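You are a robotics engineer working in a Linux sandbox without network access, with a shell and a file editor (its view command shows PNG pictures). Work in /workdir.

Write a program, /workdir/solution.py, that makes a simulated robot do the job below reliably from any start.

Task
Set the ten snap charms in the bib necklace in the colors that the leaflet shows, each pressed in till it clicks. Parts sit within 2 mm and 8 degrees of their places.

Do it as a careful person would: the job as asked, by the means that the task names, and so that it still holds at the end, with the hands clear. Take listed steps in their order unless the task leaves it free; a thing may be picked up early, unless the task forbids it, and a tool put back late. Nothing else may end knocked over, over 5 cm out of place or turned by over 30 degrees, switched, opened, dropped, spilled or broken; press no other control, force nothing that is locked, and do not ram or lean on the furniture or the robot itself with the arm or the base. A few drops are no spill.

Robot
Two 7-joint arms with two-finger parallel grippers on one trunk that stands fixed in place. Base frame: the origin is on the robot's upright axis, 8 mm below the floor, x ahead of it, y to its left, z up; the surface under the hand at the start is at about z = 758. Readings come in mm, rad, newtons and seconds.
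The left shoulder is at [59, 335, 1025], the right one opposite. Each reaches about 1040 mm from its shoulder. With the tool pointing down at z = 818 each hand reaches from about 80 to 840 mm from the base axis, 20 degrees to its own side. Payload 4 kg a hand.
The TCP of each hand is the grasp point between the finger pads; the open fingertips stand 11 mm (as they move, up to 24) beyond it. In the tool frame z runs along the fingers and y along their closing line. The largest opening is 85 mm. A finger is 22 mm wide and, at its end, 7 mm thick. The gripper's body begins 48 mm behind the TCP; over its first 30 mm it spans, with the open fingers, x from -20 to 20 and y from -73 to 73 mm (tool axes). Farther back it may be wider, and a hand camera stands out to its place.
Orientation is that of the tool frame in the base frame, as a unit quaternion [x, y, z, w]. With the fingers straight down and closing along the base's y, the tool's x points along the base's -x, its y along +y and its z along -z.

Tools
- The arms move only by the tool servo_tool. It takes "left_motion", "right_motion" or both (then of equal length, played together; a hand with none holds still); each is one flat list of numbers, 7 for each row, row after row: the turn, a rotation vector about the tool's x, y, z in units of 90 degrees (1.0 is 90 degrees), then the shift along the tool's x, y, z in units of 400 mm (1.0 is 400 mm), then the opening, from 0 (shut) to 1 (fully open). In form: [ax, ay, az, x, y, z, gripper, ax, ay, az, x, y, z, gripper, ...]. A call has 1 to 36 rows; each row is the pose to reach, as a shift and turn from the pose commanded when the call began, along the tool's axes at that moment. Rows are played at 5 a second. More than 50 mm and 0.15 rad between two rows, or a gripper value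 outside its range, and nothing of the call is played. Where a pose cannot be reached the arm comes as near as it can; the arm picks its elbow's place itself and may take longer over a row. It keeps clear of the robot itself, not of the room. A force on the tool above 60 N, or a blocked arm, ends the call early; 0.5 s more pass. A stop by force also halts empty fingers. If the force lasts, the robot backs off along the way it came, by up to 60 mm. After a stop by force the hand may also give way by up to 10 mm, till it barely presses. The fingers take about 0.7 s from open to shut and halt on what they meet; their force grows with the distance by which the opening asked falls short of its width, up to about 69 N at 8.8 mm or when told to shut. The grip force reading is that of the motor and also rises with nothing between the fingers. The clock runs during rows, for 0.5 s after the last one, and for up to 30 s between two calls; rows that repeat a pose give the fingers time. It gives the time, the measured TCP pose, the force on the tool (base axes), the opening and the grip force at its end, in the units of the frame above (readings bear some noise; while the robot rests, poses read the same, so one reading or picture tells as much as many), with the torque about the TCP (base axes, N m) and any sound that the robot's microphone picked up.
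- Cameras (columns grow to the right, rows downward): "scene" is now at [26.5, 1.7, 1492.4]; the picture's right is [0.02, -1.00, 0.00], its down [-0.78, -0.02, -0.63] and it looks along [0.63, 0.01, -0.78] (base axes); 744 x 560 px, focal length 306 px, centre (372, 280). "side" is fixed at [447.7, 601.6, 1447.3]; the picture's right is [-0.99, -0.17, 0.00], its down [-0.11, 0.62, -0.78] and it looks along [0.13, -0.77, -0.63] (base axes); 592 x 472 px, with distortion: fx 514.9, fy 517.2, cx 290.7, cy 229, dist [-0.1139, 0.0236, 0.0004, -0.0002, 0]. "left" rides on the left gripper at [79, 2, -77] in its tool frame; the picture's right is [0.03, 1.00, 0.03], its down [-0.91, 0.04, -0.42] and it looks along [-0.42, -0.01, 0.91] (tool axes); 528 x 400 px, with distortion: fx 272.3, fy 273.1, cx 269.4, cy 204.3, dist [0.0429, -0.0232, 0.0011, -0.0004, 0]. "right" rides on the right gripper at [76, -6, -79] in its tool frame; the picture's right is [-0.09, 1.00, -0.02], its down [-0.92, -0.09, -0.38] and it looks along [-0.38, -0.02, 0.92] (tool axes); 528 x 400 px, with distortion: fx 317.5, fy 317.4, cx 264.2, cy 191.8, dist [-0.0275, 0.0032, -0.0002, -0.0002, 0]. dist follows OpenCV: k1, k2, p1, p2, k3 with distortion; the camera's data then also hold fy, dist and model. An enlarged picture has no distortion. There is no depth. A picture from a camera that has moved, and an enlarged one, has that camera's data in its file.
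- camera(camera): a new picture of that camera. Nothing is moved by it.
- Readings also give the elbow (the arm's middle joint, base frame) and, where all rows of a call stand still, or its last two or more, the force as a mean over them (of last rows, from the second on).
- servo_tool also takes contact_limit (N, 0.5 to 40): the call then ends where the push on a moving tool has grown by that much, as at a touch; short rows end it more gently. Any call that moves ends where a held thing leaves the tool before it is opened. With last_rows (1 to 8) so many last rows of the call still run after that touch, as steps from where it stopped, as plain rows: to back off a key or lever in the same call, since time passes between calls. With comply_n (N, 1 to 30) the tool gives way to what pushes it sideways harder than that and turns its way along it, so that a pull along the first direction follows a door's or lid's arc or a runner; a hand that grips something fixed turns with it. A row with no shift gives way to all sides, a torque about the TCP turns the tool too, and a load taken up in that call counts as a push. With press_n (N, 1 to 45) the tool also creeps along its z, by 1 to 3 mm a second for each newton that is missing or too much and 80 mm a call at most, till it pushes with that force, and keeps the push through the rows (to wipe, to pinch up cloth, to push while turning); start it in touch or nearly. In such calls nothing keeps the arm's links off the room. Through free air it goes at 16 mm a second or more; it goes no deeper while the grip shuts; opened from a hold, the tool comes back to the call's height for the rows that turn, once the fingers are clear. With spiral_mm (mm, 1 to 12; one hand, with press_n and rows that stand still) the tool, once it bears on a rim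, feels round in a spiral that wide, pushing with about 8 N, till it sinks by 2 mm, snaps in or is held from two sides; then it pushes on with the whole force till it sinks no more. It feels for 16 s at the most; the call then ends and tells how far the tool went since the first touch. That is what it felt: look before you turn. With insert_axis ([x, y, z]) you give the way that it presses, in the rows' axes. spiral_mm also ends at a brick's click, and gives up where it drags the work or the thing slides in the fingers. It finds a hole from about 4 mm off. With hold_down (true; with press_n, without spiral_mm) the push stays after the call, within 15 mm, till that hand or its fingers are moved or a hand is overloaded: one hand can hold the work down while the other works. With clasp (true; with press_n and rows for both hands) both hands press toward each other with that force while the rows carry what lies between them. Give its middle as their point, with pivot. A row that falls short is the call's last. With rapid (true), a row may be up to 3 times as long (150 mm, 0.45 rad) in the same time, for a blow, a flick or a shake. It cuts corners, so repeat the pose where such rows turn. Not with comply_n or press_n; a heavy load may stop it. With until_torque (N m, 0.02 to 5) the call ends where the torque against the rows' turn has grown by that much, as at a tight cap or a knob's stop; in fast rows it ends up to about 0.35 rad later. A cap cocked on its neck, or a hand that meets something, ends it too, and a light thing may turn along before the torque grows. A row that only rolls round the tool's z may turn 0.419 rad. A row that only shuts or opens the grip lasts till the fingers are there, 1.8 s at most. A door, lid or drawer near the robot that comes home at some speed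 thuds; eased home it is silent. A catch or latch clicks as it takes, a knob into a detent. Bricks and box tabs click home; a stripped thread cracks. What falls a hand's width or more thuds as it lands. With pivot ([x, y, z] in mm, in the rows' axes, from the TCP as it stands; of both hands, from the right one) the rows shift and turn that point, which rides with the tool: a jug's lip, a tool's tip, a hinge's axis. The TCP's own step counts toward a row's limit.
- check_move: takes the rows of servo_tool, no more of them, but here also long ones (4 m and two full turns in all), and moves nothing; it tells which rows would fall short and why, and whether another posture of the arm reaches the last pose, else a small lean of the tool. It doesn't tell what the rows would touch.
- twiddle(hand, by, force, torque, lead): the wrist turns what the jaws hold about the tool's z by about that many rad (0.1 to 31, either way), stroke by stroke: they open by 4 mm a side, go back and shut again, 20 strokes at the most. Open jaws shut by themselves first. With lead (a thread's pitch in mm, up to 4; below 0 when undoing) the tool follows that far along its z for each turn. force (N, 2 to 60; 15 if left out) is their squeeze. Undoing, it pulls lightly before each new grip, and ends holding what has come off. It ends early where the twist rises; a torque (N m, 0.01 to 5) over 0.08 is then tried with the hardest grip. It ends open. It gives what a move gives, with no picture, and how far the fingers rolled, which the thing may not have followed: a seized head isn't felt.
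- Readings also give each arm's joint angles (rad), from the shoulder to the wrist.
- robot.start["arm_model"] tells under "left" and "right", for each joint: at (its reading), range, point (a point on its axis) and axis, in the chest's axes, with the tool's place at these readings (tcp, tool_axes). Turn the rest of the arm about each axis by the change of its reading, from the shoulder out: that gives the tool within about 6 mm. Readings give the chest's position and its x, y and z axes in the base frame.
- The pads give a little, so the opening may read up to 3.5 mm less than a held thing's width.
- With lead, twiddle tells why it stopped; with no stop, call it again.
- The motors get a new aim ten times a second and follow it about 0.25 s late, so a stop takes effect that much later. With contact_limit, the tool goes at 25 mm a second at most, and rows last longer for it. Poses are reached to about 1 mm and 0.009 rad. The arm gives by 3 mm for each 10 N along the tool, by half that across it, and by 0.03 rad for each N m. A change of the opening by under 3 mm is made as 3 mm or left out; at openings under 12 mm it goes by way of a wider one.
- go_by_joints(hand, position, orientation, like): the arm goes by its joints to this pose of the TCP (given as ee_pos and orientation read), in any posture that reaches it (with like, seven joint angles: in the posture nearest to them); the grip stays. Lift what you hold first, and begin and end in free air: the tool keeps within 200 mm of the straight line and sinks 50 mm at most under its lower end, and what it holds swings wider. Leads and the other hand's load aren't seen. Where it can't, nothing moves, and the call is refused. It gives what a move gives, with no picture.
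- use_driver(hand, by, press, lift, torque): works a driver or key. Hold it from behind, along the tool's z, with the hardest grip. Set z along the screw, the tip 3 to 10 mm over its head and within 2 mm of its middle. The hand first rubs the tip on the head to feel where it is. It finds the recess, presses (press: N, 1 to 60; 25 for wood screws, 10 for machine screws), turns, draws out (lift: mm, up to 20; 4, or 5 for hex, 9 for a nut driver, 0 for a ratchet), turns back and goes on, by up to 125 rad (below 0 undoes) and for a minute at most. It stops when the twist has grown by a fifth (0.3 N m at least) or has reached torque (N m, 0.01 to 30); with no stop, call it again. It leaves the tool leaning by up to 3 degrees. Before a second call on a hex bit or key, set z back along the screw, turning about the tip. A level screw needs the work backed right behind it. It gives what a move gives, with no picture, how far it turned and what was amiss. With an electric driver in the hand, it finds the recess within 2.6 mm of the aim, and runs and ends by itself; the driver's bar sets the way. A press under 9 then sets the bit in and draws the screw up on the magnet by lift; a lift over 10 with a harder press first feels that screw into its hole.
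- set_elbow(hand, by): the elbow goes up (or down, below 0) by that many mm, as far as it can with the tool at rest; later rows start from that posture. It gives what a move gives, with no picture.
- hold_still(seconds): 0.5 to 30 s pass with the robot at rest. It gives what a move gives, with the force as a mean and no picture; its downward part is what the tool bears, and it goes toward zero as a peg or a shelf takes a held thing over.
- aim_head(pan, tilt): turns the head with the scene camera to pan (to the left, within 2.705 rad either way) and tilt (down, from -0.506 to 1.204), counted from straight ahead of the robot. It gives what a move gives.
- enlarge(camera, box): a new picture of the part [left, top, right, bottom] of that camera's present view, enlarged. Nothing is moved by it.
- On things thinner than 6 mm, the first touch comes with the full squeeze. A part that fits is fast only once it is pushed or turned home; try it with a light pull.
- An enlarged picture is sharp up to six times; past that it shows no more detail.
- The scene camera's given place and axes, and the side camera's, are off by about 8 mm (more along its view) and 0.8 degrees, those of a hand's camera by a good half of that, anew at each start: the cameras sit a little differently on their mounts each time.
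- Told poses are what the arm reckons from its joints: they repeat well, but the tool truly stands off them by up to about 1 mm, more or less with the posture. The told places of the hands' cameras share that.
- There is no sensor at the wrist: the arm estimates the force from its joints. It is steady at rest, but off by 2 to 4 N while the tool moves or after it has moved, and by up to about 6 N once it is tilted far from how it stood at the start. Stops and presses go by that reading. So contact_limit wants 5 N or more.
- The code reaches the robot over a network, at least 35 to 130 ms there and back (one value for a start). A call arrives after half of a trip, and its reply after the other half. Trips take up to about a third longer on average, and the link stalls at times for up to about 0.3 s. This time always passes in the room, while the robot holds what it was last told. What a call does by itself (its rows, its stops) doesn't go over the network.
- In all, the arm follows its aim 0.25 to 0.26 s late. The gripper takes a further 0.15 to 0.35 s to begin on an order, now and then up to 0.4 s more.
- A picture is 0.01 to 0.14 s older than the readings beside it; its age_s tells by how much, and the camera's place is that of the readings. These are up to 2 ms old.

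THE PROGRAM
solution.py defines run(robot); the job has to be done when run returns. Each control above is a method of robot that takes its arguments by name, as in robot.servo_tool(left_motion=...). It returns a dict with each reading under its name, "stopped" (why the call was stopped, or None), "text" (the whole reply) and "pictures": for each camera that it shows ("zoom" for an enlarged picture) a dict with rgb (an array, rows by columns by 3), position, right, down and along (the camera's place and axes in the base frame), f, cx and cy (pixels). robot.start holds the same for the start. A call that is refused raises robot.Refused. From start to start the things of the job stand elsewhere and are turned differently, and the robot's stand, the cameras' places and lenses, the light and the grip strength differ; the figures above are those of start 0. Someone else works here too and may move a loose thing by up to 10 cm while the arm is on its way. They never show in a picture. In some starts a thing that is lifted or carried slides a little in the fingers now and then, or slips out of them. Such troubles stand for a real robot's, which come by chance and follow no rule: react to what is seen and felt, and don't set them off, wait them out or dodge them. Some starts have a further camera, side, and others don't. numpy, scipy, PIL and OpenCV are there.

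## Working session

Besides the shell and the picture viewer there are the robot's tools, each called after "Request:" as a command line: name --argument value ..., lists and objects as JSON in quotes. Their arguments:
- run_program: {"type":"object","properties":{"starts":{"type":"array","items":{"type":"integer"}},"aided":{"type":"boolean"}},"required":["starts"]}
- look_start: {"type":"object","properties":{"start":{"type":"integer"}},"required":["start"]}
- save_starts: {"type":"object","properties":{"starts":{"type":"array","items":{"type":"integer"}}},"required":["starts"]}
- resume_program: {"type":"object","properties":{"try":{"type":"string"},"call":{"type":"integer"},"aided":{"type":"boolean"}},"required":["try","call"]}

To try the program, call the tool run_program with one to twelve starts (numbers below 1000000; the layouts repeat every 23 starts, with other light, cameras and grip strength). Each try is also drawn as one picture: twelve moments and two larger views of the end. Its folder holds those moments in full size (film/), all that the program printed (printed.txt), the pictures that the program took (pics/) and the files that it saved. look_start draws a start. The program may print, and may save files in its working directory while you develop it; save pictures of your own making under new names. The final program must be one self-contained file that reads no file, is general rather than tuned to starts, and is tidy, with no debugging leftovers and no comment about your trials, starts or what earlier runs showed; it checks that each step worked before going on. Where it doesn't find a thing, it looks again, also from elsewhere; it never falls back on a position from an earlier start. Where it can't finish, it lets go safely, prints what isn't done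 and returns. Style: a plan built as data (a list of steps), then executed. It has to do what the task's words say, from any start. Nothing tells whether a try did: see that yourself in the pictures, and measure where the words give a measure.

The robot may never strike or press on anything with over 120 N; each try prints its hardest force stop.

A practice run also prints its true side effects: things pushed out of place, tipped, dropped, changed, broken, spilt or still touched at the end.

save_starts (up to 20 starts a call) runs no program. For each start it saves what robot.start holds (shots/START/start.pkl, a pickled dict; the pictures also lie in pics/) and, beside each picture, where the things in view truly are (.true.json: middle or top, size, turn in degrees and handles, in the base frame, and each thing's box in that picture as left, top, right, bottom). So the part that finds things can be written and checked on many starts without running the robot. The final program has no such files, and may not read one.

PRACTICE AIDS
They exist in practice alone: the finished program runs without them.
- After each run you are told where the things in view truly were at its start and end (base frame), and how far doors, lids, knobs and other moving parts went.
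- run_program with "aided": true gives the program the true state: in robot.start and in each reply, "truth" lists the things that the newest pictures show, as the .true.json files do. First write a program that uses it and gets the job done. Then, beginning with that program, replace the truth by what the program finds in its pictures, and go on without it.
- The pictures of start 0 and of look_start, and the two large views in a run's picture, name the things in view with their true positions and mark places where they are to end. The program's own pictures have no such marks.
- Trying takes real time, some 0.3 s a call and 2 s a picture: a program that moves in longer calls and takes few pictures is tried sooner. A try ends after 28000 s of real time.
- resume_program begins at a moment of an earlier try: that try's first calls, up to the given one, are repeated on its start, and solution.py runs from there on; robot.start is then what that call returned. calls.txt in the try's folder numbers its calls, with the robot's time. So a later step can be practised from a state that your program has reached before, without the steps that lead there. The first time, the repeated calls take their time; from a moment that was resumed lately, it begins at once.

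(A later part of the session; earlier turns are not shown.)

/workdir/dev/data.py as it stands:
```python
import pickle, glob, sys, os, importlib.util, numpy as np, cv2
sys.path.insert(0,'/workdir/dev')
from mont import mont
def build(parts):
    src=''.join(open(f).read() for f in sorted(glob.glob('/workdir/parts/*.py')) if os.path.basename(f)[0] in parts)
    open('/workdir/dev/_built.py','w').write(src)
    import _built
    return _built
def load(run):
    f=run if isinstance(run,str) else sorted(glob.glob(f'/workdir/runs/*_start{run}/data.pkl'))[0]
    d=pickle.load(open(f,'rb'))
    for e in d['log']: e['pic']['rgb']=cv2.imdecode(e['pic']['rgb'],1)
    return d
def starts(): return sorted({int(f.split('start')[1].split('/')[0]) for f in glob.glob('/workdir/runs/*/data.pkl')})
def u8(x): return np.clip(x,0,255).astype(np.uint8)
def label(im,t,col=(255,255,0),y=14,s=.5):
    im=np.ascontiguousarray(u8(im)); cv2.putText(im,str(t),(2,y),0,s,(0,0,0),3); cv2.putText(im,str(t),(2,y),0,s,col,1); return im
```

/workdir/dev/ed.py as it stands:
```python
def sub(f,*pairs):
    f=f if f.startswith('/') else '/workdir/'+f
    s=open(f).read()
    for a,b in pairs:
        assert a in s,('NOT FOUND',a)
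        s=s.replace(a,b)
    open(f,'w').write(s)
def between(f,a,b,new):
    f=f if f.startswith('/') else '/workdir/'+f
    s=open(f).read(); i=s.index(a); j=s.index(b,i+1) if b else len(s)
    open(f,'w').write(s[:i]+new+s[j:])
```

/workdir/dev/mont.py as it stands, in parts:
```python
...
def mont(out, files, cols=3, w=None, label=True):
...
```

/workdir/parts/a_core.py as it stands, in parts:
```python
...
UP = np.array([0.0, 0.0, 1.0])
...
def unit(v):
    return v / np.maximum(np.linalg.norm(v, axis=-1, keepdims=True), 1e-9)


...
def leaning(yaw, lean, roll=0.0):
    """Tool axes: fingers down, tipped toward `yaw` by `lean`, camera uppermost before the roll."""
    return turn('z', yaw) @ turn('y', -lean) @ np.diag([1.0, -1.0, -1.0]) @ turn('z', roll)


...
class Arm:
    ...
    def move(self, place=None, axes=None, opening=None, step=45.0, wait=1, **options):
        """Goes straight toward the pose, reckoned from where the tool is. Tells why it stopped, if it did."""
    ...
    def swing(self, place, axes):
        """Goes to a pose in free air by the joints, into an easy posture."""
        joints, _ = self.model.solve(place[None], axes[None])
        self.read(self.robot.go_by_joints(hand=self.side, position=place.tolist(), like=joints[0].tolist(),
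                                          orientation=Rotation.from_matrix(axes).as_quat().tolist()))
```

```bash
cd /workdir; ls runs | head -80; ls shots | head -50; cat dev/summ2.py; python dev/summ2.py 2; cat dev/mont.py; cat shots/2/pics/*scene.true.json | head -c 3500
```

```text
003_start2
004_start2
005_start2
006_start2
007_start2
008_start2
009_start2
010_start2
011_start2
012_start2
013_start2
015_start0
015_start4
016_start1
016_start10
016_start11
016_start12
016_start13
016_start2
016_start3
016_start5
016_start6
016_start7
016_start8
016_start9
0
1
10
11
12
13
14
15
16
17
18
19
2
20
21
22
23
24
25
26
27
28
29
3
30
31
32
33
34
35
36
37
38
39
4
40
41
42
5
6
7
8
9
import pickle, json, glob, numpy as np, sys
for i in map(int,sys.argv[1:]):
    s=pickle.load(open(f'shots/{i}/start.pkl','rb'))
    th={}
    for f in glob.glob(f'shots/{i}/pics/*.true.json'):
        for t in json.load(open(f))['things']:
            th[(t['name'],tuple(t['centre']))]=t
    T={t['name']:t for t in th.values()}
    b=T['necklace board']
    print(i,len(s['pictures']),[int(v) for v in b['centre']],b['size'][0],b['yaw'],b['foot_top_z'][0],' '.join('%d,%d,%d/%d'%(*t['centre'][:2],t['centre'][2]-b['foot_top_z'][0],t['tilt']) for k,t in sorted(th.items()) if t['name']=='snap charm'))
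2 4 [620, -130, 753] 177.0 157.0 741.0 539,123,20/31 545,88,20/0 582,230,7/0 588,76,7/0 589,188,7/0 637,160,20/31 652,209,7/0 662,129,21/0 685,131,20/31 778,189,7/180
import sys
from PIL import Image, ImageDraw
def mont(out, files, cols=3, w=None, label=True):
    ims=[Image.open(f).convert('RGB') if isinstance(f,str) else Image.fromarray(f) for f in files]
    if w: ims=[im.resize((w,int(im.size[1]*w/im.size[0])),Image.LANCZOS) for im in ims]
    W=max(i.size[0] for i in ims); H=max(i.size[1] for i in ims)
    M=Image.new('RGB',(W*cols,H*((len(ims)+cols-1)//cols)))
    for k,im in enumerate(ims):
        if label and isinstance(files[k],str): ImageDraw.Draw(im).text((3,3),'/'.join(files[k].split('/')[-3::2]),fill=(255,255,0))
        M.paste(im,(k%cols*W,k//cols*H))
    M.save(out)
if __name__=='__main__':
    mont(sys.argv[1],sys.argv[4:],int(sys.argv[2]),int(sys.argv[3]) or None)
{"time_s": 0.0, "things": [{"name": "necklace board", "centre": [620.0, -130.0, 753.0], "size": [177.0, 192.0, 25.0], "yaw": 157.0, "tilt": 0, "foot_top_z": [741.0, 766.0], "box": [342, 250, 424, 315]}, {"name": "snap charm", "centre": [589.0, 188.0, 748.0], "size": [17.0, 17.0, 15.0], "yaw": 16.0, "tilt": 0, "foot_top_z": [741.0, 756.0], "box": [265, 297, 272, 304]}, {"name": "snap charm", "centre": [662.0, 129.0, 762.0], "size": [17.0, 17.0, 15.0], "yaw": -79.0, "tilt": 0, "foot_top_z": [755.0, 770.0], "box": [288, 271, 294, 278]}, {"name": "snap charm", "centre": [637.0, 160.0, 761.0], "size": [17.0, 17.0, 15.0], "yaw": -162.0, "tilt": 31, "foot_top_z": [749.0, 772.0], "box": [276, 280, 283, 286]}, {"name": "snap charm", "centre": [582.0, 230.0, 748.0], "size": [17.0, 17.0, 15.0], "yaw": 146.0, "tilt": 0, "foot_top_z": [741.0, 756.0], "box": [249, 301, 256, 308]}, {"name": "snap charm", "centre":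 [539.0, 123.0, 761.0], "size": [17.0, 17.0, 15.0], "yaw": 157.0, "tilt": 31, "foot_top_z": [748.0, 773.0], "box": [288, 308, 296, 315]}, {"name": "snap charm", "centre": [545.0, 88.0, 761.0], "size": [17.0, 17.0, 15.0], "yaw": -86.0, "tilt": 0, "foot_top_z": [753.0, 768.0], "box": [302, 305, 309, 312]}, {"name": "snap charm", "centre": [588.0, 76.0, 748.0], "size": [17.0, 17.0, 15.0], "yaw": 114.0, "tilt": 0, "foot_top_z": [741.0, 756.0], "box": [308, 294, 314, 301]}, {"name": "snap charm", "centre": [652.0, 209.0, 748.0], "size": [17.0, 17.0, 15.0], "yaw": 113.0, "tilt": 0, "foot_top_z": [741.0, 756.0], "box": [259, 280, 266, 286]}, {"name": "snap charm", "centre": [778.0, 189.0, 748.0], "size": [17.0, 17.0, 15.0], "yaw": -34.0, "tilt": 180, "foot_top_z": [741.0, 756.0], "box": [269, 247, 276, 253]}, {"name": "snap charm", "centre": [685.0, 131.0, 761.0], "size": [17.0, 17.0, 15.0], "yaw": -101.0, "tilt": 31, "foot_top_z": [748.0, 773.0], "box": [287, 266, 294, 272]}, {"name": "order slip", "centre": [511.0, 476.0, 741.0], "size": [119.0, 80.0, 1.0], "yaw": -79.0, "tilt": 0, "foot_top_z": [741.0, 741.0], "box": [121, 319, 175, 359]}, {"name": "hang tag", "centre": [638.0, 480.0, 741.0], "size": [95.0, 53.0, 1.0], "yaw": -74.0, "tilt": 0, "foot_top_z": [741.0, 741.0], "box": [141, 285, 180, 311]}, {"name": "eyelet press lever", "centre": [764.0, 607.0, 996.0], "handles": [[737.0, 602.0, 1030.0]], "moves": "turns", "axis": [0.19, -0.98, 0.0], "pivot": [835.0, 621.0, 905.0], "now": -0.0, "shut_open": [0.0, 50.0], "box": [32, 177, 56, 195]}, {"name": "flower brooch", "centre": [485.0, 583.0, 745.0], "size": [39.0, 39.0, 9.0], "yaw": -169.0, "tilt": 0, "foot_top_z": [741.0, 750.0], "box": [90, 344, 108, 359]}, {"name": "gift box lid", "centre": [614.0, 603.0, 768.0], "size":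 [96.0, 96.0, 13.0], "yaw": -166.0, "tilt": 0, "foot_top_z": [761.0, 774.0], "box": [79, 283, 126, 325]}]}
```

View /workdir/start0/pics/000_scene.png

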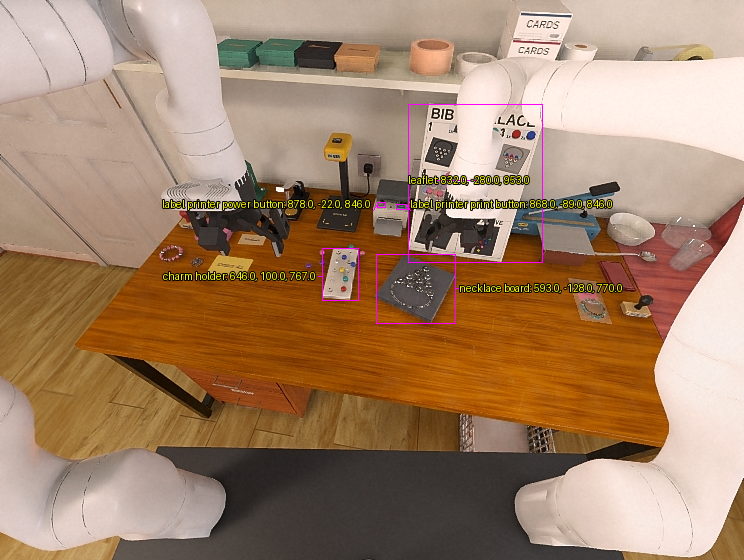

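```bash
cd /workdir; cat dev/t_board.py; cat dev/t_spot.py; python - <<'E'
import sys; sys.path.insert(0,'dev')
from data import *
ims=[label(load(s)['log'][0]['pic']['rgb'],s) for s in (2,3,4,9,12,13)]
mont('view/w.png',ims,2)
E
python dev/summ2.py $(seq 0 22)
```

```text
import sys,time; sys.path.insert(0,'/workdir/dev')
from data import *
S=build('abc')
np.set_printoptions(precision=1,suppress=True,linewidth=200)
ALL=list(range(10))
HAND=np.array([4,4,10,.008,.008,.008]); HEAD=np.array([8,8,25,.014,.014,.014])
out={}
for s in starts():
    d=load(s); E=lambda tag:[e for e in d['log'] if e['tag']==tag]
    T={}
    for t in d['truth']: T.setdefault(t['name'],t)
    tb=T['necklace board']; th=T['charm holder']
    t0=time.time()
    wide=S.Picture(E('wide')[0]['pic'],np.zeros(6))
    b=S.find_board(wide,np.array([650,-50,776.]),(300,520),1.0)
    c=b.centre+S.turn('z',b.yaw)@[0,16,0]
    print(s,'coarse',(c-tb['centre'])[:2],(b.yaw-tb['yaw']+180)%360-180,end=' ')
    sights=[]; b0=b
    for e in E('calib'):
        p=S.Picture(e['pic'],np.zeros(6)); sp=S.spot_sockets(p,b,130); n=S.name_sockets(sp,b,ALL,120)
        print(f'{len(n)}/{len(sp)}',end=' ')
        if len(n)>=8:
            sights.append((p,list(n),p.pixel(np.array(list(n.values()))))); b=S.settle_board(b,n)
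    if s in (0,7):
        b=S.Board(np.array([*tb['centre'][:2],tb['foot_top_z'][1]])-S.turn('z',tb['yaw'])@[0,16,0],tb['yaw'],tb['size'][1]/199); fix=None
    else:
        fix,b,rms=S.calibrate(sights,b,HAND,False)
        c=b.centre+S.turn('z',b.yaw)@[0,16*b.scale,0]
        print('fix',fix*[1,1,1,57,57,57],'rms %.2f'%rms,'err',c-[*tb['centre'][:2],tb['foot_top_z'][1]],'desk %.1f yaw %.1f s %.3f'%(b.desk-tb['foot_top_z'][0],(b.yaw-tb['yaw']+180)%360-180,b.scale/(tb['size'][0]+tb['size'][1])*382.6),end=' ')
    p=S.Picture(E('board')[0]['pic'],np.zeros(6)); sp=S.spot_sockets(p,b); n=S.name_sockets(sp,b,ALL,60)
    hfix,_,rms=S.calibrate([(p,list(n),p.pixel(np.array(list(n.values()))))],b,HEAD,True)
    p.correct(hfix); g=S.white_balance(p,b)
    hp=S.Picture(E('holder')[0]['pic'],hfix,g)
    h=S.find_holder(hp,np.array([650,50,0.]),(280,400),b)
    print('\n      head',len(n),hfix*[1,1,1,57,57,57],'%.2f'%rms,'holder',h and ((h.centre-th['centre'])[:2],round((h.yaw-th['yaw'])%180-90,1),2*h.half-th['size'][1::-1]),'%.1fs'%(time.time()-t0))
    o=dict(board=b.__dict__,hfix=hfix,hg=g,fix=fix,holder=h.__dict__)
    ps=[S.Picture(e['pic'],np.zeros(6) if fix is None else fix) for e in E('calib')]
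    if fix is not None:
        o['g']=S.white_balance(ps[0],b); o['wood']=S.desk_tint([S.Picture(e['pic'],fix,o['g']) for e in E('calib')],b.centre-[0,0,26],200)
    out[s]=o
pickle.dump(out,open('dev/cal.pkl','wb'))
import sys,time; sys.path.insert(0,'/workdir/dev')
from data import *
S=build('abcd')
np.set_printoptions(precision=1,suppress=True,linewidth=200)
cal=pickle.load(open('dev/cal.pkl','rb'))
for s in starts():
    o=cal[s]; d=load(s); E=lambda tag:[S.Picture(e['pic'],o['hfix'],o['hg']) for e in d['log'] if e['tag']==tag]
    b=S.Board(**o['board']); h=S.Holder(**o['holder']); t0=time.time()
    wide=E('wide')[0]; wood=S.desk_tint([wide],np.array([600,0,b.desk]),(170,400))
    r=S.read_panel(E('leaflet')[0])
    print(s,[p.tolist() for p in S.panel_places(wide)],r and ' '.join(c[:2] for c in r),end=' ')
    T=[e['t'] for e in d['log'] if e['tag']=='charm' and e['roll']==0]
    F=S.spot_charms(E('holder')[0],wood,b,h); used=set(); er=[]
    msg=''
    for t in T:
        c=np.array(t['centre'])+[0,0,1.85*np.cos(np.radians(t['tilt']))]
        k=min(range(len(F)),key=lambda k:S.norm(F[k].centre-c)); used.add(k); e=F[k].centre-c; er.append(e)
        if S.norm(e)>4 or F[k].trust<.6: msg+=f"\n      {F[k].colour} tilt {t['tilt']} {e} {F[k].trust:.2f} {F[k].axis[2]}"
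    print(''.join(sorted(F[k].colour[:2] for k in used))=='blblpipipupureteteye',np.median(er,0),'false',[(F[k].colour[:2],*F[k].centre[:2].astype(int).tolist(),round(F[k].trust,2)) for k in range(len(F)) if k not in used and F[k].trust>.03 and F[k].centre[0]<820],'%.1fs'%(time.time()-t0),msg)
0 4 [593, -128, 770] 174.0 61.0 758.0 569,86,22/0 607,83,22/0 644,97,20/0 667,63,20/0 670,204,7/0 684,163,7/0 697,93,20/0 727,37,7/0 727,168,7/0 755,75,7/0
1 4 [554, -118, 761] 192.0 -84.0 747.0 499,72,21/0 506,131,23/0 531,106,21/0 547,134,23/0 590,176,8/0 631,99,23/0 637,192,8/0 643,61,8/0 656,234,8/0 675,84,21/0
2 4 [620, -130, 753] 177.0 157.0 741.0 539,123,20/31 545,88,20/0 582,230,7/0 588,76,7/0 589,188,7/0 637,160,20/31 652,209,7/0 662,129,21/0 685,131,20/31 778,189,7/180
3 4 [540, -36, 761] 200.0 -120.0 747.0 478,211,21/0 488,156,21/0 526,155,21/0 543,266,8/0 565,153,21/0 581,270,8/0 603,152,21/0 604,192,21/0 621,255,8/0 704,182,9/90
4 4 [577, -209, 770] 192.0 129.0 756.0 533,17,25/0 548,-39,20/31 578,-19,21/0 580,80,8/0 603,20,20/31 618,-16,21/0 624,74,8/0 628,130,8/0 670,13,20/0 710,52,20/0
5 4 [612, -220, 770] 174.0 -91.0 758.0 547,93,19/0 548,39,20/0 582,47,19/0 588,138,7/0 658,123,7/0 663,27,19/0 696,133,7/0 705,-10,19/0 716,45,19/0 718,-40,7/0
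6 4 [590, -76, 760] 179.0 -68.0 747.0 535,161,19/0 538,83,7/0 546,263,7/0 575,217,7/0 577,125,19/0 611,153,19/0 614,254,7/0 633,118,19/0 672,275,7/0 703,159,19/0
7 4 [648, -171, 769] 198.0 -101.0 755.0 586,8,22/0 588,124,8/0 598,-27,8/0 603,38,21/0 622,13,22/0 639,88,8/0 671,6,21/0 704,160,8/0 761,67,8/0 762,30,8/0
8 4 [591, 37, 771] 198.0 96.0 757.0 488,212,20/0 501,171,20/0 553,337,8/0 555,169,20/0 566,285,8/0 574,194,20/0 610,206,20/0 630,313,8/0 643,237,19/31 663,205,19/31
9 4 [617, -178, 760] 190.0 -112.0 747.0 568,235,9/90 575,76,20/0 602,142,8/0 604,61,21/0 623,99,20/0 643,64,21/0 681,154,8/0 692,190,8/0 698,63,20/0 743,140,9/90
10 4 [652, -72, 764] 183.0 -84.0 751.0 529,141,20/0 546,116,21/0 555,232,7/0 580,163,21/0 596,212,7/0 617,82,7/0 624,144,19/31 669,228,7/0 690,123,20/0 728,152,20/0
11 4 [590, -276, 771] 186.0 -95.0 758.0 589,-74,20/31 604,-46,20/0 622,-117,8/0 666,-71,20/0 673,39,8/0 674,-128,8/0 727,-91,20/0 746,13,8/0 749,-133,20/0 767,-67,20/31
12 4 [628, -127, 772] 183.0 -93.0 760.0 582,160,21/0 603,106,21/0 624,212,7/0 636,35,7/0 639,94,21/0 674,83,21/0 687,146,19/0 713,200,7/0 724,84,19/0 749,191,7/180
13 4 [549, -241, 771] 191.0 -95.0 758.0 515,-3,20/0 554,-62,22/0 578,-6,20/0 593,-64,22/0 595,43,8/0 619,-7,20/0 632,-100,8/0 682,59,8/0 745,-43,8/31 772,-103,8/180
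14 4 [656, -179, 759] 199.0 -35.0 744.0 574,63,20/0 595,27,21/0 615,172,9/0 633,30,21/0 638,10,20/0 642,125,9/0 706,189,9/0 710,36,21/0 714,145,9/0 736,28,20/31
15 4 [639, -178, 760] 200.0 -19.0 746.0 546,108,21/0 570,52,22/0 606,57,22/0 613,153,8/0 629,201,8/0 642,62,22/0 673,110,22/0 701,206,8/0 705,54,21/0 756,112,8/0
16 4 [591, 3, 758] 194.0 122.0 745.0 500,257,20/0 525,206,21/0 549,301,8/0 561,171,8/0 596,203,20/31 610,349,8/0 651,336,8/0 656,267,20/0 658,147,8/180 716,226,8/0
17 4 [626, -167, 755] 194.0 -94.0 741.0 601,57,21/0 608,99,21/0 660,141,8/0 674,45,21/0 676,103,20/0 710,39,21/0 714,150,8/0 752,110,8/0 778,5,8/0 862,23,8/180
18 4 [601, 72, 757] 194.0 -81.0 743.0 496,245,20/0 510,202,20/0 515,319,8/180 545,212,20/0 581,223,20/0 586,351,8/0 595,323,9/90 630,186,8/180 657,366,8/0 701,298,8/0
19 4 [541, -206, 754] 174.0 46.0 741.0 466,-1,19/0 486,54,21/0 531,24,19/0 551,98,8/0 559,7,21/0 575,58,19/31 575,137,8/0 604,-16,19/0 642,121,8/0 647,-9,19/0
20 4 [674, -122, 770] 177.0 -80.0 758.0 584,67,19/0 626,126,8/90 630,54,20/0 651,159,7/0 704,148,7/0 712,31,7/0 720,86,19/0 744,156,7/0 761,27,7/0 779,99,7/0
21 4 [547, -55, 772] 188.0 -85.0 758.0 513,181,21/0 527,124,20/0 547,247,8/0 562,159,20/0 598,145,21/0 639,148,21/0 651,108,8/31 656,243,8/0 677,192,21/0 680,151,21/0
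22 4 [651, -158, 754] 178.0 24.0 741.0 598,53,19/0 613,24,19/0 614,170,8/0 625,104,19/0 644,134,8/0 666,25,19/0 685,152,8/0 715,17,9/90 773,46,8/0 801,139,7/31
```

View /workdir/view/w.png

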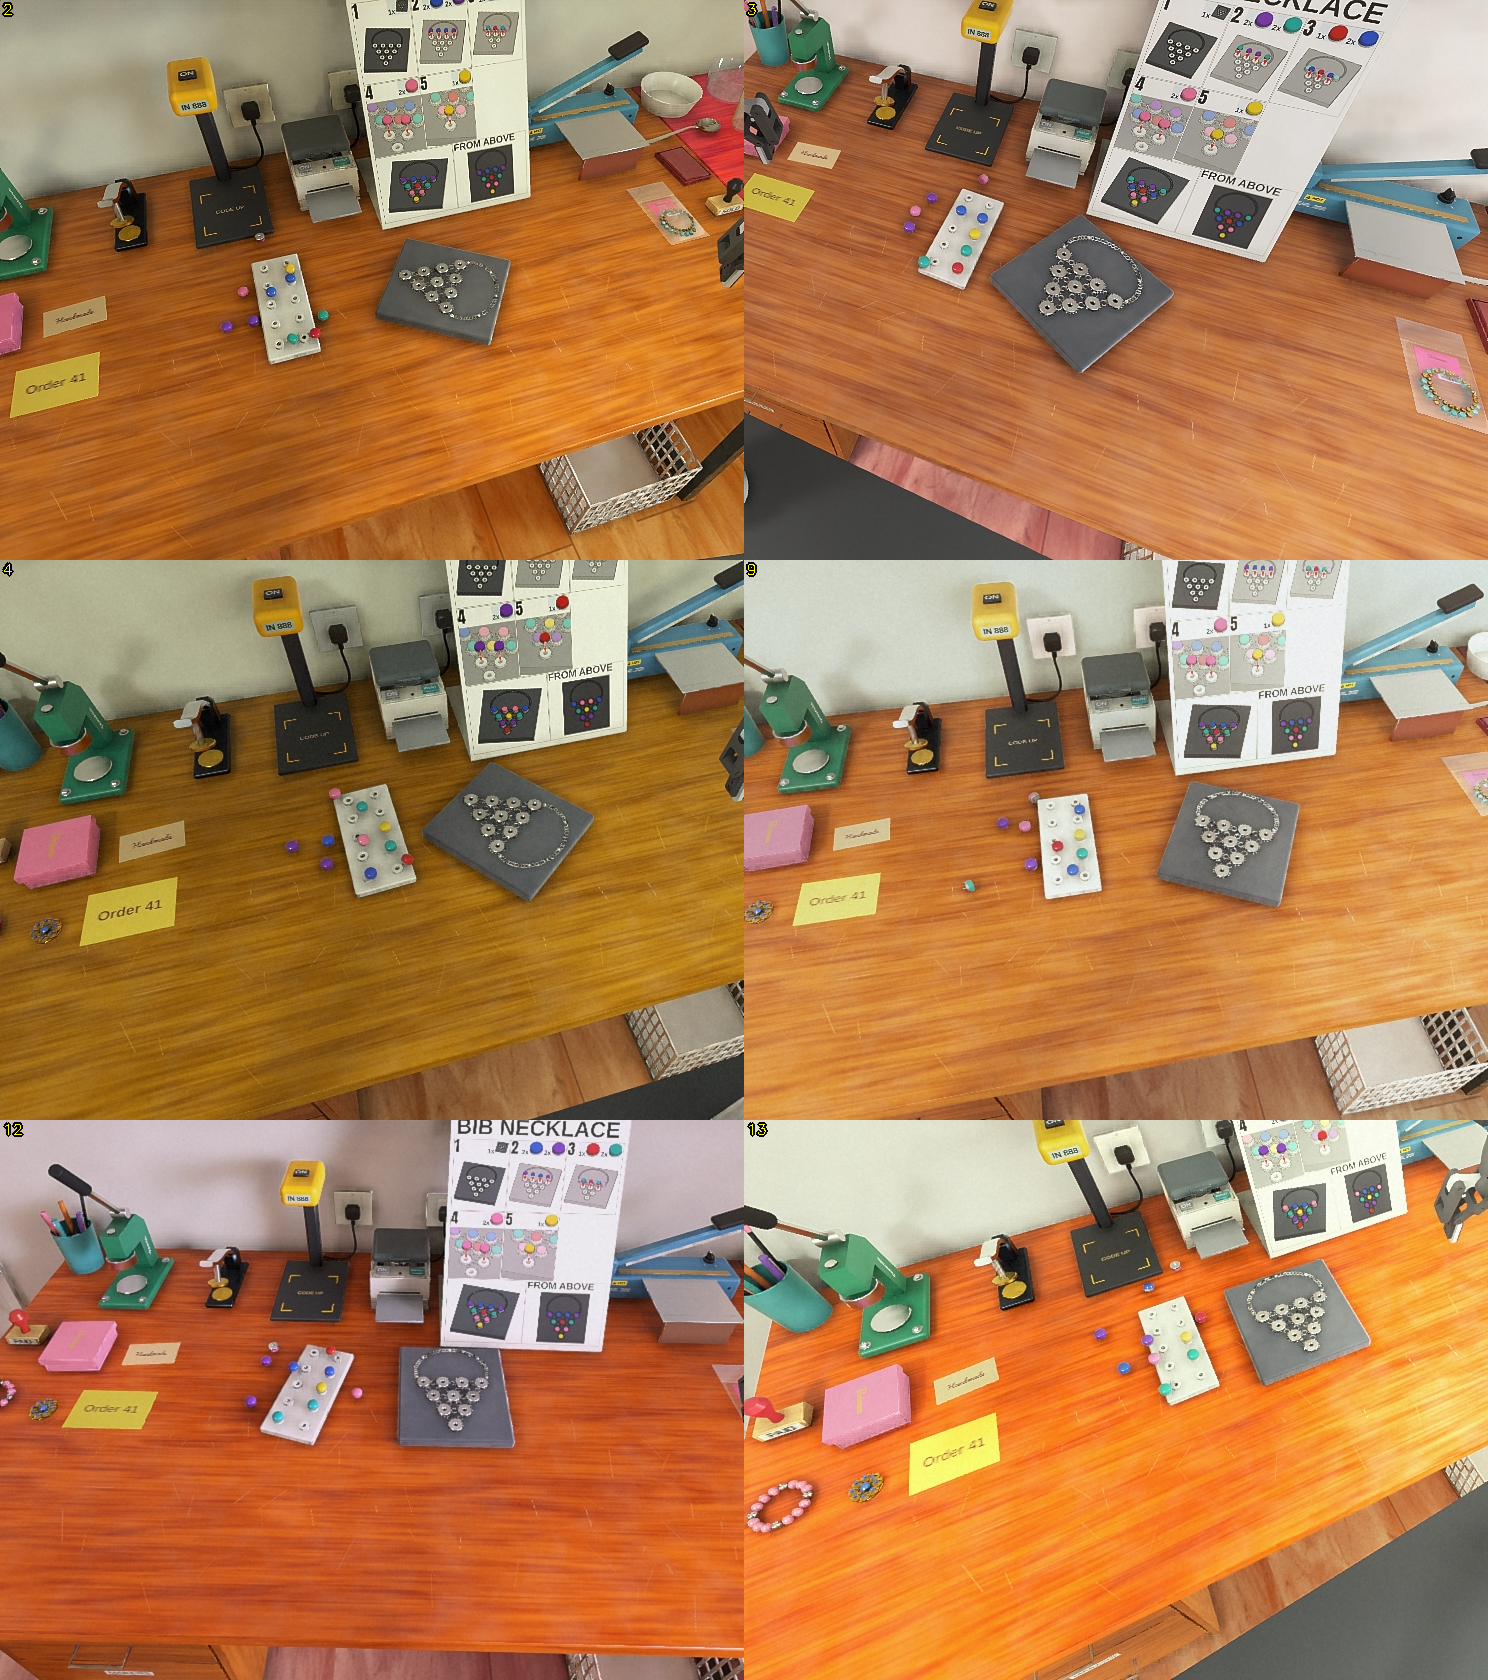

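```bash
cd /workdir; python - <<'E'
import sys; sys.path.insert(0,'dev')
from data import *
import json
ims=[]
for s,c in ((17,(862,23)),(22,(801,139)),(13,(772,-103)),(18,(595,323))):
  for cam in ('scene','side'):
    f=glob.glob(f'shots/{s}/pics/*{cam}.png')[0]
    im=cv2.imread(f)[...,::-1]
    p=pickle.load(open(f'shots/{s}/start.pkl','rb'))['pictures'][cam]
    l=(np.array([*c,750])-p['position'])@np.array([p['right'],p['down'],p['along']]).T
    u=l[:2]/l[2]*p['f']+[p['cx'],p['cy']]
    r=int(170*p['f']/l[2])
    crop=cv2.getRectSubPix(np.ascontiguousarray(im),(2*r,2*r),tuple(u))
    ims.append(label(cv2.resize(crop,(400,400),interpolation=cv2.INTER_CUBIC),f'{s} {cam}'))
mont('view/w.png',ims,4)
E
```

```text
(no output)
```

View /workdir/view/w.png

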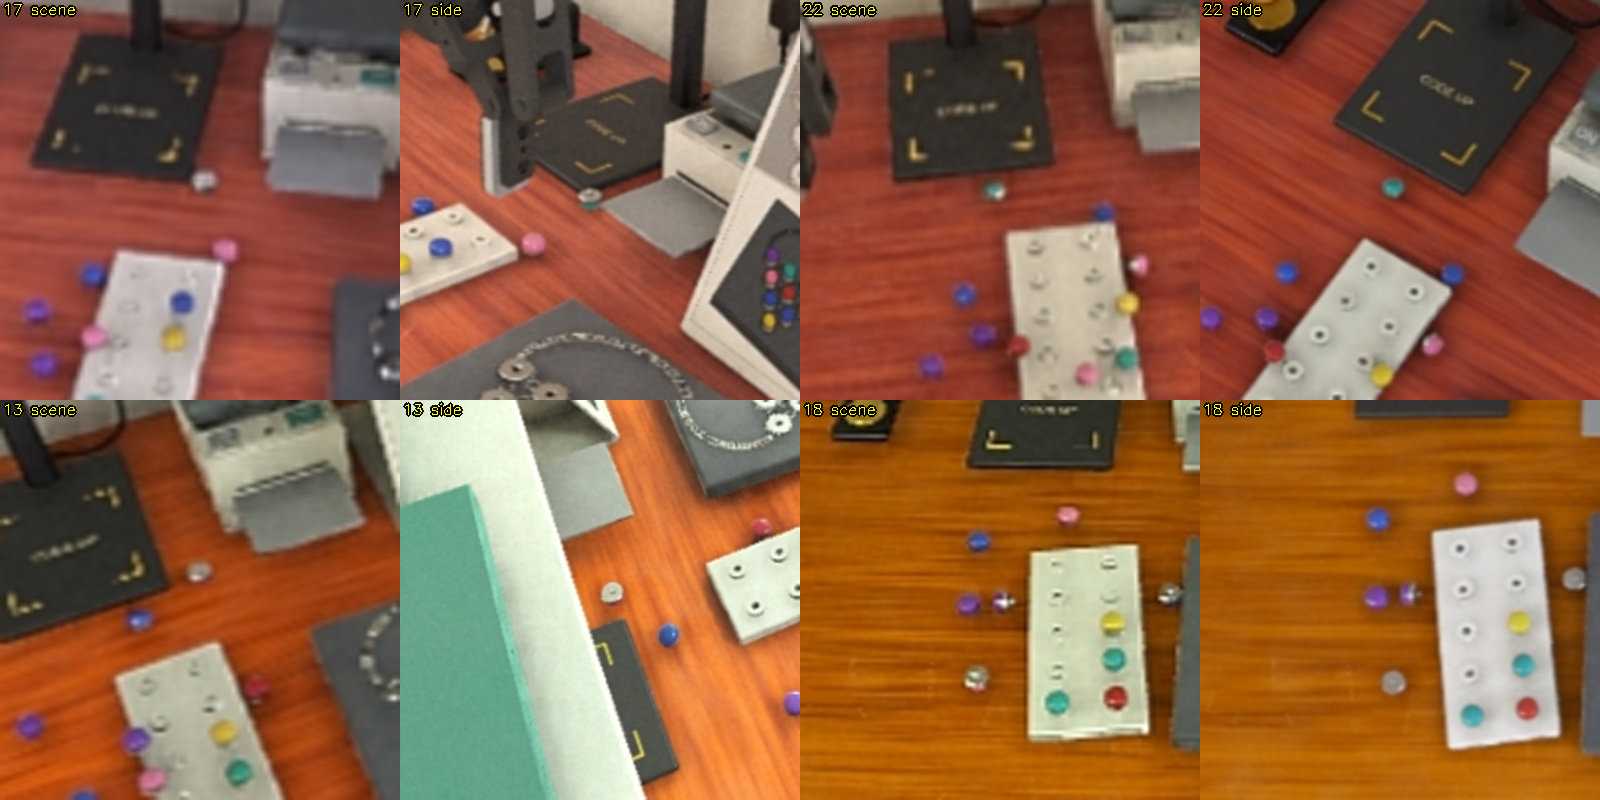

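```bash
cd /workdir; cat > dev/exp5.py <<'E'


def run(robot):
    np.set_printoptions(precision=1, suppress=True, linewidth=200)
    a = Arm(robot, 'left')
    a.swing(*a.rest)
    R = leaning(0, 0)
    a.move(np.array([600, 335, 1150.]), R); print(a.place)
    a.move(np.array([600, 335, 1400.]), R); print('short', a.place, a.axes[:, 2], a.stopped)
    a.move(np.array([600, 335, 1100.]), R); print('back', a.place, a.axes[:, 2], a.stopped)
    R = leaning(-40, 30)
    a.move(np.array([480, 0, 950.]), R, 0)
    a.move(np.array([440, -250, 900.]), leaning(-55, 30), 0); R = leaning(-55, 30)
    p = np.array([460, -270, 790.])
    for k in range(5):
        a.move(p, R); print('settle', a.place - p, Rotation.from_matrix(a.axes.T @ R).as_rotvec() * 57.3)
    a.move(wait=2); f0 = a.force; print(f0)
    a.move(p - [0, 0, 40], R, contact_limit=6); print(a.stopped, a.place, a.force - f0)
    a.move(wait=2); print('still', a.place, a.force - f0)
    out = unit((p - a.shoulder) * [1, 1, 0]); side = np.cross(UP, out); B = np.array([out, side, UP]); p0 = a.place
    for d in ([0, 0, -5], [0, 0, -5], [0, 0, -5], [-2, 0, 0], [-2, 0, 0], [-2, 0, 0], [0, 2, 0], [0, 2, 0], [0, -4, 0], [-1.5, 0, -5], [-1.5, 0, -5], [3, 0, 10], [6, 0, 15], [0, 0, 5], [0, 0, 5]):
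        a.move(a.place + d @ B, wait=2); print(d, B @ (a.place - p0), B @ (a.force - f0), Rotation.from_matrix(R.T @ a.axes).as_rotvec() * 57.3)
    a.move(a.place + 60 * UP)
E
cat parts/a_core.py dev/exp5.py > solution.py; python dev/t_spot.py 2>&1 | grep -v '^   ' | sed 's/.*\(True\|False\)//' | cut -c1-150
```

```text
 [ 1.5 -0.5  0.5] false [] 0.4s 
 [ 1.  -1.2 -0.4] false [('pi', 813, -180, 0.15), ('te', 798, -164, 0.14), ('ye', 793, -183, 0.1), ('pu', 777, -167, 0.1), ('re', 758, -171, 0.09)] 0.
 [-1.1 -2.2  1.4] false [('ye', 807, 288, 0.06)] 0.3s 
 [ 0.4 -1.   0. ] false [] 0.3s 
 [0.1 0.2 1.8] false [('re', 811, -274, 0.05)] 0.3s 
 [-2.4  0.6  0.8] false [] 0.3s 
 [-1.6 -0.6  0.8] false [('ye', 810, 294, 0.44)] 0.3s 
 [0.2 0.1 0.4] false [] 0.3s 
 [-1.3  0.1  1.4] false [('ye', 778, 373, 0.34), ('ye', 792, 272, 0.25), ('ye', 773, 514, 0.16)] 0.3s 
 [-0.7 -0.3  0.3] false [] 0.3s 
 [0.7 0.3 0.5] false [] 0.3s 
 [-0.3  0.1 -0.1] false [('bl', 798, -389, 0.16), ('pi', 819, -389, 0.13), ('pi', 681, -117, 0.13), ('pi', 522, -176, 0.12), ('re', 661, 37, 0.06)] 0.
 [-0.1 -1.1 -0.3] false [] 0.3s 
 [ 0.3  0.5 -0.9] false [] 0.3s 
```

Request:
run_program --starts '[2]' --aided true

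```text
start 2: the program ran to its end; ended at 45 s after 30 calls; force stops 0; side effects: none; picture: runs/017_start2/film.png
truly, at the start (base frame, mm): necklace board middle [620.0, -130.0, 753.0], turned 157.0 degrees; snap charm middle [589.0, 188.0, 748.0], turned 16.0 degrees; snap charm middle [662.0, 129.0, 762.0], turned -79.0 degrees; snap charm middle [637.0, 160.0, 761.0], turned -162.0 degrees; snap charm middle [582.0, 230.0, 748.0], turned 146.0 degrees; snap charm middle [539.0, 123.0, 761.0], turned 157.0 degrees; snap charm middle [545.0, 88.0, 761.0], turned -86.0 degrees; snap charm middle [588.0, 76.0, 748.0], turned 114.0 degrees; snap charm middle [652.0, 209.0, 748.0], turned 113.0 degrees; snap charm middle [778.0, 189.0, 748.0], turned -34.0 degrees; snap charm middle [685.0, 131.0, 761.0], turned -101.0 degrees; order slip middle [511.0, 476.0, 741.0], turned -79.0 degrees; hang tag middle [638.0, 480.0, 741.0], turned -74.0 degrees; eyelet press lever middle [764.0, 607.0, 996.0], turned to -0.0 degrees (shut 0.0, open 50.0); flower brooch middle [485.0, 583.0, 745.0], turned -169.0 degrees; gift box lid middle [614.0, 603.0, 768.0], turned -166.0 degrees
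truly, at the end (base frame, mm): necklace board middle [620.0, -130.0, 753.0], turned 157.0 degrees; snap charm middle [589.0, 188.0, 748.0], turned 16.0 degrees; snap charm middle [662.0, 129.0, 762.0], turned -79.0 degrees; snap charm middle [637.0, 160.0, 761.0], turned -162.0 degrees; snap charm middle [582.0, 230.0, 748.0], turned 146.0 degrees; snap charm middle [539.0, 123.0, 761.0], turned 157.0 degrees; snap charm middle [545.0, 88.0, 761.0], turned -86.0 degrees; snap charm middle [588.0, 76.0, 748.0], turned 114.0 degrees; snap charm middle [652.0, 209.0, 748.0], turned 113.0 degrees; snap charm middle [778.0, 189.0, 748.0], turned -34.0 degrees; snap charm middle [685.0, 131.0, 761.0], turned -101.0 degrees; charm holder middle [618.0, 140.0, 750.0], turned -79.0 degrees
truly, parts that move: eyelet press lever turns from 0 (shut) to 50 (open) degrees: -0 at the start, -0 to -0 on the way, -0 at the end; code scanner power button slides from 0 (shut) to 2 (open) mm: -0 at the start, -0 to -0 on the way, -0 at the end; seal embosser handle turns from 0 (shut) to 18 (open) degrees: -0 at the start, -0 to -0 on the way, -0 at the end; label printer power button slides from 0 (shut) to 2 (open) mm: -0 at the start, -0 to -0 on the way, -0 at the end; label printer print button slides from 0 (shut) to 2 (open) mm: -0 at the start, -0 to -0 on the way, -0 at the end
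[ 598.8  334.1 1150.3]
short [ 598.4  333.9 1194.9] [ 0.  0. -1.] None
back [ 599.4  336.  1099.4] [ 0.  0. -1.] None
settle [ -2.5 116.8 127.3] [-1.5 -3.   5.6]
settle [ -2.5 116.8 127.4] [-1.5 -3.   5.6]
settle [ -2.5 116.8 127.5] [-1.5 -3.   5.6]
settle [ -2.5 116.7 127.5] [-1.5 -3.   5.6]
settle [ -2.5 116.7 127.5] [-1.5 -3.   5.6]
[-2.8 16.1  6.2]
None [ 457.5 -153.3  917.5] [ 0. -0. -0.]
still [ 457.5 -153.3  917.5] [-0. -0. -0.]
[0, 0, -5] [-0.   0.1 -2.3] [ 0.2 -0.2  3. ] [ 1.5  3.3 -5.6]
[0, 0, -5] [ 0.6  0.2 -4.1] [ 0.1 -0.8  6.3] [ 1.5  3.5 -5.6]
[0, 0, -5] [  2.1  -4.1 -20.6] [12.2 -4.9 -2.1] [ 2.6 -0.1 -4.8]
[-2, 0, 0] [  0.5  -3.7 -20.5] [15.6 -5.1 -4.5] [ 2.7 -0.2 -4.9]
[-2, 0, 0] [ -1.8  -3.3 -20.3] [15.8 -4.1 -5.1] [ 2.7 -0.2 -4.9]
[-2, 0, 0] [ -4.1  -3.2 -20.5] [16.5 -5.1 -5.9] [ 2.7 -0.2 -4.9]
[0, 2, 0] [ -4.1  -1.6 -20.5] [15.2 -5.3 -5.6] [ 2.7 -0.2 -4.9]
[0, 2, 0] [ -4.3   0.2 -20.3] [14.2 -5.5 -5.3] [ 2.7 -0.2 -4.9]
[0, -4, 0] [ -4.4  -3.6 -20.1] [14.1 -5.2 -4.6] [ 2.7 -0.2 -4.9]
[-1.5, 0, -5] [ -5.7  -3.8 -25.3] [14.8 -5.3 -4.4] [ 2.7 -0.2 -4.9]
[-1.5, 0, -5] [ -7.4  -3.5 -30.9] [14.1 -5.6 -4.6] [ 2.7 -0.2 -4.9]
[3, 0, 10] [ -4.5  -3.4 -20.8] [14.2 -6.2 -6.8] [ 2.7 -0.2 -4.9]
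[6, 0, 15] [ 1.2 -3.4 -8.8] [ 11.1  -5.2 -13.7] [ 2.6  0.4 -4.8]
[0, 0, 5] [ 0.6 -2.4 -5.3] [  9.8  -4.7 -18.2] [ 2.4  0.9 -5. ]
[0, 0, 5] [-0.  -2.4 -2.9] [  8.7  -3.5 -21.3] [ 2.2  1.  -5.2]
```

View /workdir/runs/017_start2/film.png

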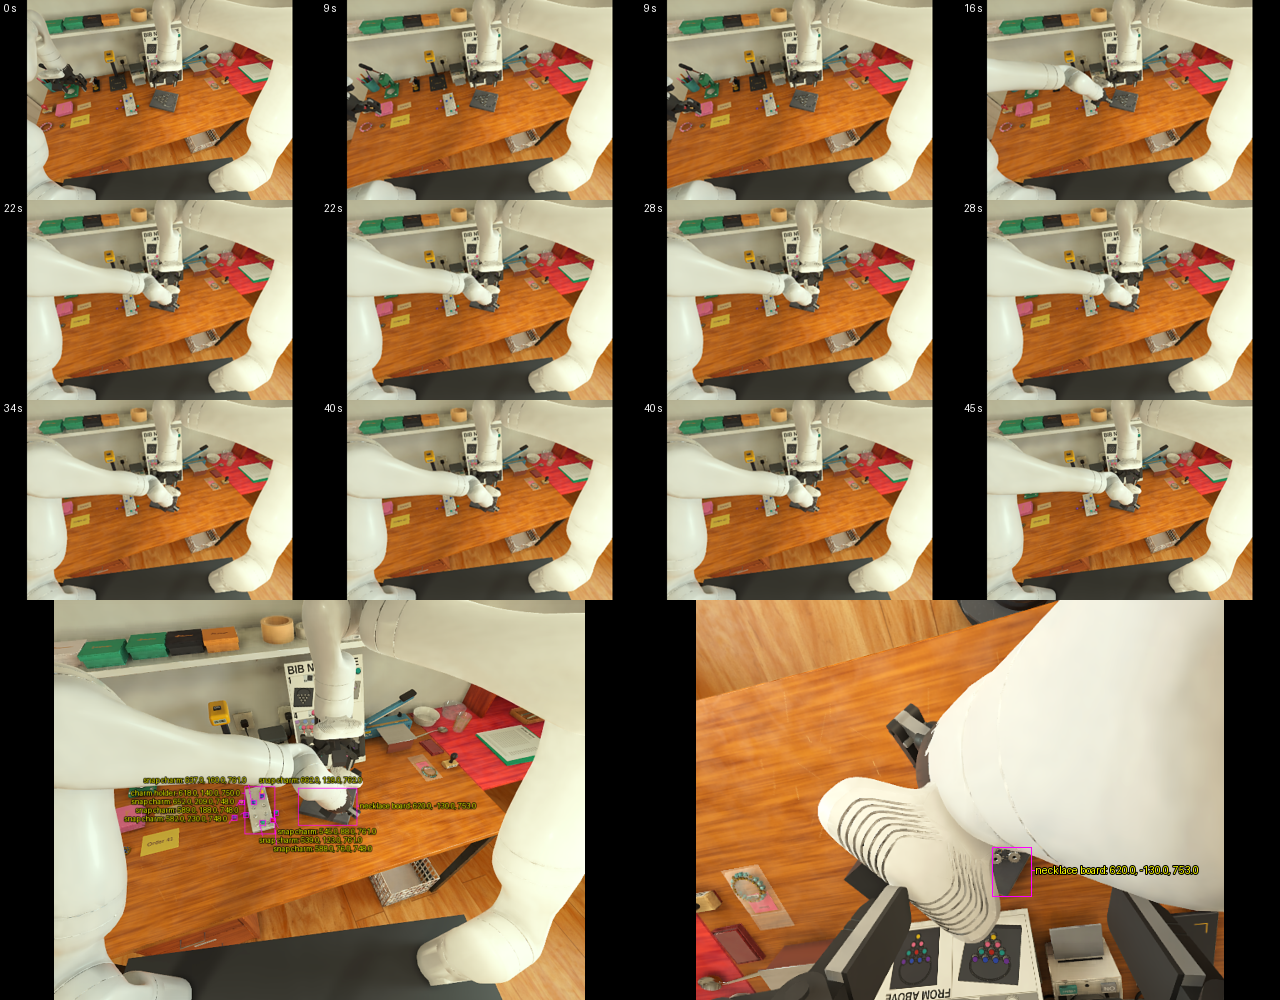

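```bash
cd /workdir; cut -c1-420 runs/017_start2/calls.txt | head -14; ls runs/017_start2 runs/017_start2/film
```

```text
1 8.6 s go_by_joints
2 10.9 s servo_tool
3 12.1 s servo_tool
4 13.5 s servo_tool
5 16.3 s servo_tool
6 17.7 s servo_tool
7 18.5 s servo_tool
8 19.3 s servo_tool
9 20.2 s servo_tool
10 21.0 s servo_tool
11 21.8 s servo_tool
12 23.0 s servo_tool
13 23.9 s servo_tool
14 25.1 s servo_tool
runs/017_start2:
calls.txt
film
film.png
pics
printed.txt
solution.py

runs/017_start2/film:
00_0s.png
01_9s.png
02_9s.png
03_16s.png
04_22s.png
05_22s.png
06_28s.png
07_28s.png
08_34s.png
09_40s.png
10_40s.png
11_45s.png
```

```bash
cd /workdir; python - <<'E'
import sys; sys.path.insert(0,'dev')
from ed import *
between('dev/exp5.py',"    R = leaning(0, 0)","    R = leaning(-40, 30)","    b = Arm(robot, 'right'); b.swing(*b.rest)\n")
sub('dev/exp5.py',("[440, -250, 900.]","[520, -270, 900.]"),("[460, -270, 790.]","[530, -280, 790.]"))
E
cat parts/a_core.py dev/exp5.py > solution.py
```

```text
(no output)
```

Request:
run_program --starts '[2]' --aided true

```text
start 2: the program ran to its end; ended at 52 s after 28 calls; force stops 0; side effects: none; picture: runs/018_start2/film.png
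truly, at the start (base frame, mm): necklace board middle [620.0, -130.0, 753.0], turned 157.0 degrees; snap charm middle [589.0, 188.0, 748.0], turned 16.0 degrees; snap charm middle [662.0, 129.0, 762.0], turned -79.0 degrees; snap charm middle [637.0, 160.0, 761.0], turned -162.0 degrees; snap charm middle [582.0, 230.0, 748.0], turned 146.0 degrees; snap charm middle [539.0, 123.0, 761.0], turned 157.0 degrees; snap charm middle [545.0, 88.0, 761.0], turned -86.0 degrees; snap charm middle [588.0, 76.0, 748.0], turned 114.0 degrees; snap charm middle [652.0, 209.0, 748.0], turned 113.0 degrees; snap charm middle [778.0, 189.0, 748.0], turned -34.0 degrees; snap charm middle [685.0, 131.0, 761.0], turned -101.0 degrees; order slip middle [511.0, 476.0, 741.0], turned -79.0 degrees; hang tag middle [638.0, 480.0, 741.0], turned -74.0 degrees; eyelet press lever middle [764.0, 607.0, 996.0], turned to -0.0 degrees (shut 0.0, open 50.0); flower brooch middle [485.0, 583.0, 745.0], turned -169.0 degrees; gift box lid middle [614.0, 603.0, 768.0], turned -166.0 degrees
truly, at the end (base frame, mm): necklace board middle [620.0, -130.0, 753.0], turned 157.0 degrees; snap charm middle [589.0, 188.0, 748.0], turned 16.0 degrees; snap charm middle [662.0, 129.0, 762.0], turned -79.0 degrees; snap charm middle [637.0, 160.0, 761.0], turned -162.0 degrees; snap charm middle [582.0, 230.0, 748.0], turned 146.0 degrees; snap charm middle [539.0, 123.0, 761.0], turned 157.0 degrees; snap charm middle [545.0, 88.0, 761.0], turned -86.0 degrees; snap charm middle [588.0, 76.0, 748.0], turned 114.0 degrees; snap charm middle [652.0, 209.0, 748.0], turned 113.0 degrees; snap charm middle [778.0, 189.0, 748.0], turned -34.0 degrees; snap charm middle [685.0, 131.0, 761.0], turned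 -101.0 degrees; bracelet sleeve middle [771.0, -584.0, 746.0], turned -79.0 degrees; leaflet middle [911.0, -162.0, 935.0], turned -79.0 degrees; charm holder middle [618.0, 140.0, 750.0], turned -79.0 degrees
truly, parts that move: eyelet press lever turns from 0 (shut) to 50 (open) degrees: -0 at the start, -0 to -0 on the way, -0 at the end; label printer power button slides from 0 (shut) to 2 (open) mm: -0 at the start, -0 to -0 on the way, -0 at the end; label printer print button slides from 0 (shut) to 2 (open) mm: -0 at the start, -0 to -0 on the way, -0 at the end
settle [ 0.   0.7 -0.2] [ 0.2 -0.1 -0.2]
settle [-0.4 -0.6  0. ] [-0.3  0.4  0.1]
settle [0.4 0.4 0.3] [-0.   0.   0.4]
settle [-0.5 -0.1  0.1] [ 0.2 -0.  -0.2]
settle [0.7 0.2 0.3] [ 0.2 -0.  -0.1]
[-0.1  2.1  1. ]
stopped in row 1 (left hand): the force on the tool changed by as much as was asked; the commanded pose now lies on the row's line, as far along as the tool got [ 530.6 -280.2  768. ] [ 3.  -0.5  2.1]
still [ 529.4 -280.3  768.1] [ 3.5 -1.1  1.1]
[0, 0, -5] [0.6 0.1 0. ] [0.2 1.6 6.5] [ 0.2  0.5 -0.1]
[0, 0, -5] [0.6 0.1 0. ] [-3.3  1.2 12.2] [ 0.3  0.6 -0.1]
[0, 0, -5] [ 0.5 -0.  -0.1] [-7.1  1.3 18.2] [ 0.3  0.7 -0.1]
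[-2, 0, 0] [ 0.4  0.1 -0.1] [-4.3  1.4 17.4] [ 0.3  0.9 -0.1]
[-2, 0, 0] [ 0.3  0.  -0.1] [-0.   1.9 15.9] [ 0.4  1.3 -0.1]
[-2, 0, 0] [ 0.1  0.1 -0.1] [ 3.9  1.5 14.2] [ 0.3  1.7 -0.1]
[0, 2, 0] [ 0.1  0.1 -0.1] [ 4.1  0.4 13.9] [ 0.1  1.6 -0.1]
[0, 2, 0] [ 0.1  0.2 -0.1] [ 3.1 -1.2 14.3] [ 0.1  1.5 -0. ]
[0, -4, 0] [ 0.1  0.1 -0.1] [ 4.   1.4 14.1] [ 0.2  1.6 -0.1]
[-1.5, 0, -5] [-0.1  0.1 -0.1] [ 3.4  1.2 19.1] [ 0.3  1.9 -0. ]
[-1.5, 0, -5] [-0.2  0.  -0.1] [ 2.5  1.3 23.6] [ 0.4  2.3 -0.1]
[3, 0, 10] [ 0.1  0.1 -0.1] [ 4.6  1.6 13.8] [ 0.2  1.6 -0.1]
[6, 0, 15] [0.5 0.1 0. ] [1.6 0.5 1.5] [ 0.3 -0.1 -0.1]
[0, 0, 5] [0.7 1.1 4.4] [ 0.4 -0.1 -0.6] [ 0.2 -0.  -0.1]
[0, 0, 5] [1.3 0.3 9.5] [-0.2  1.5 -0.3] [ 0.2 -0.  -0.1]
```

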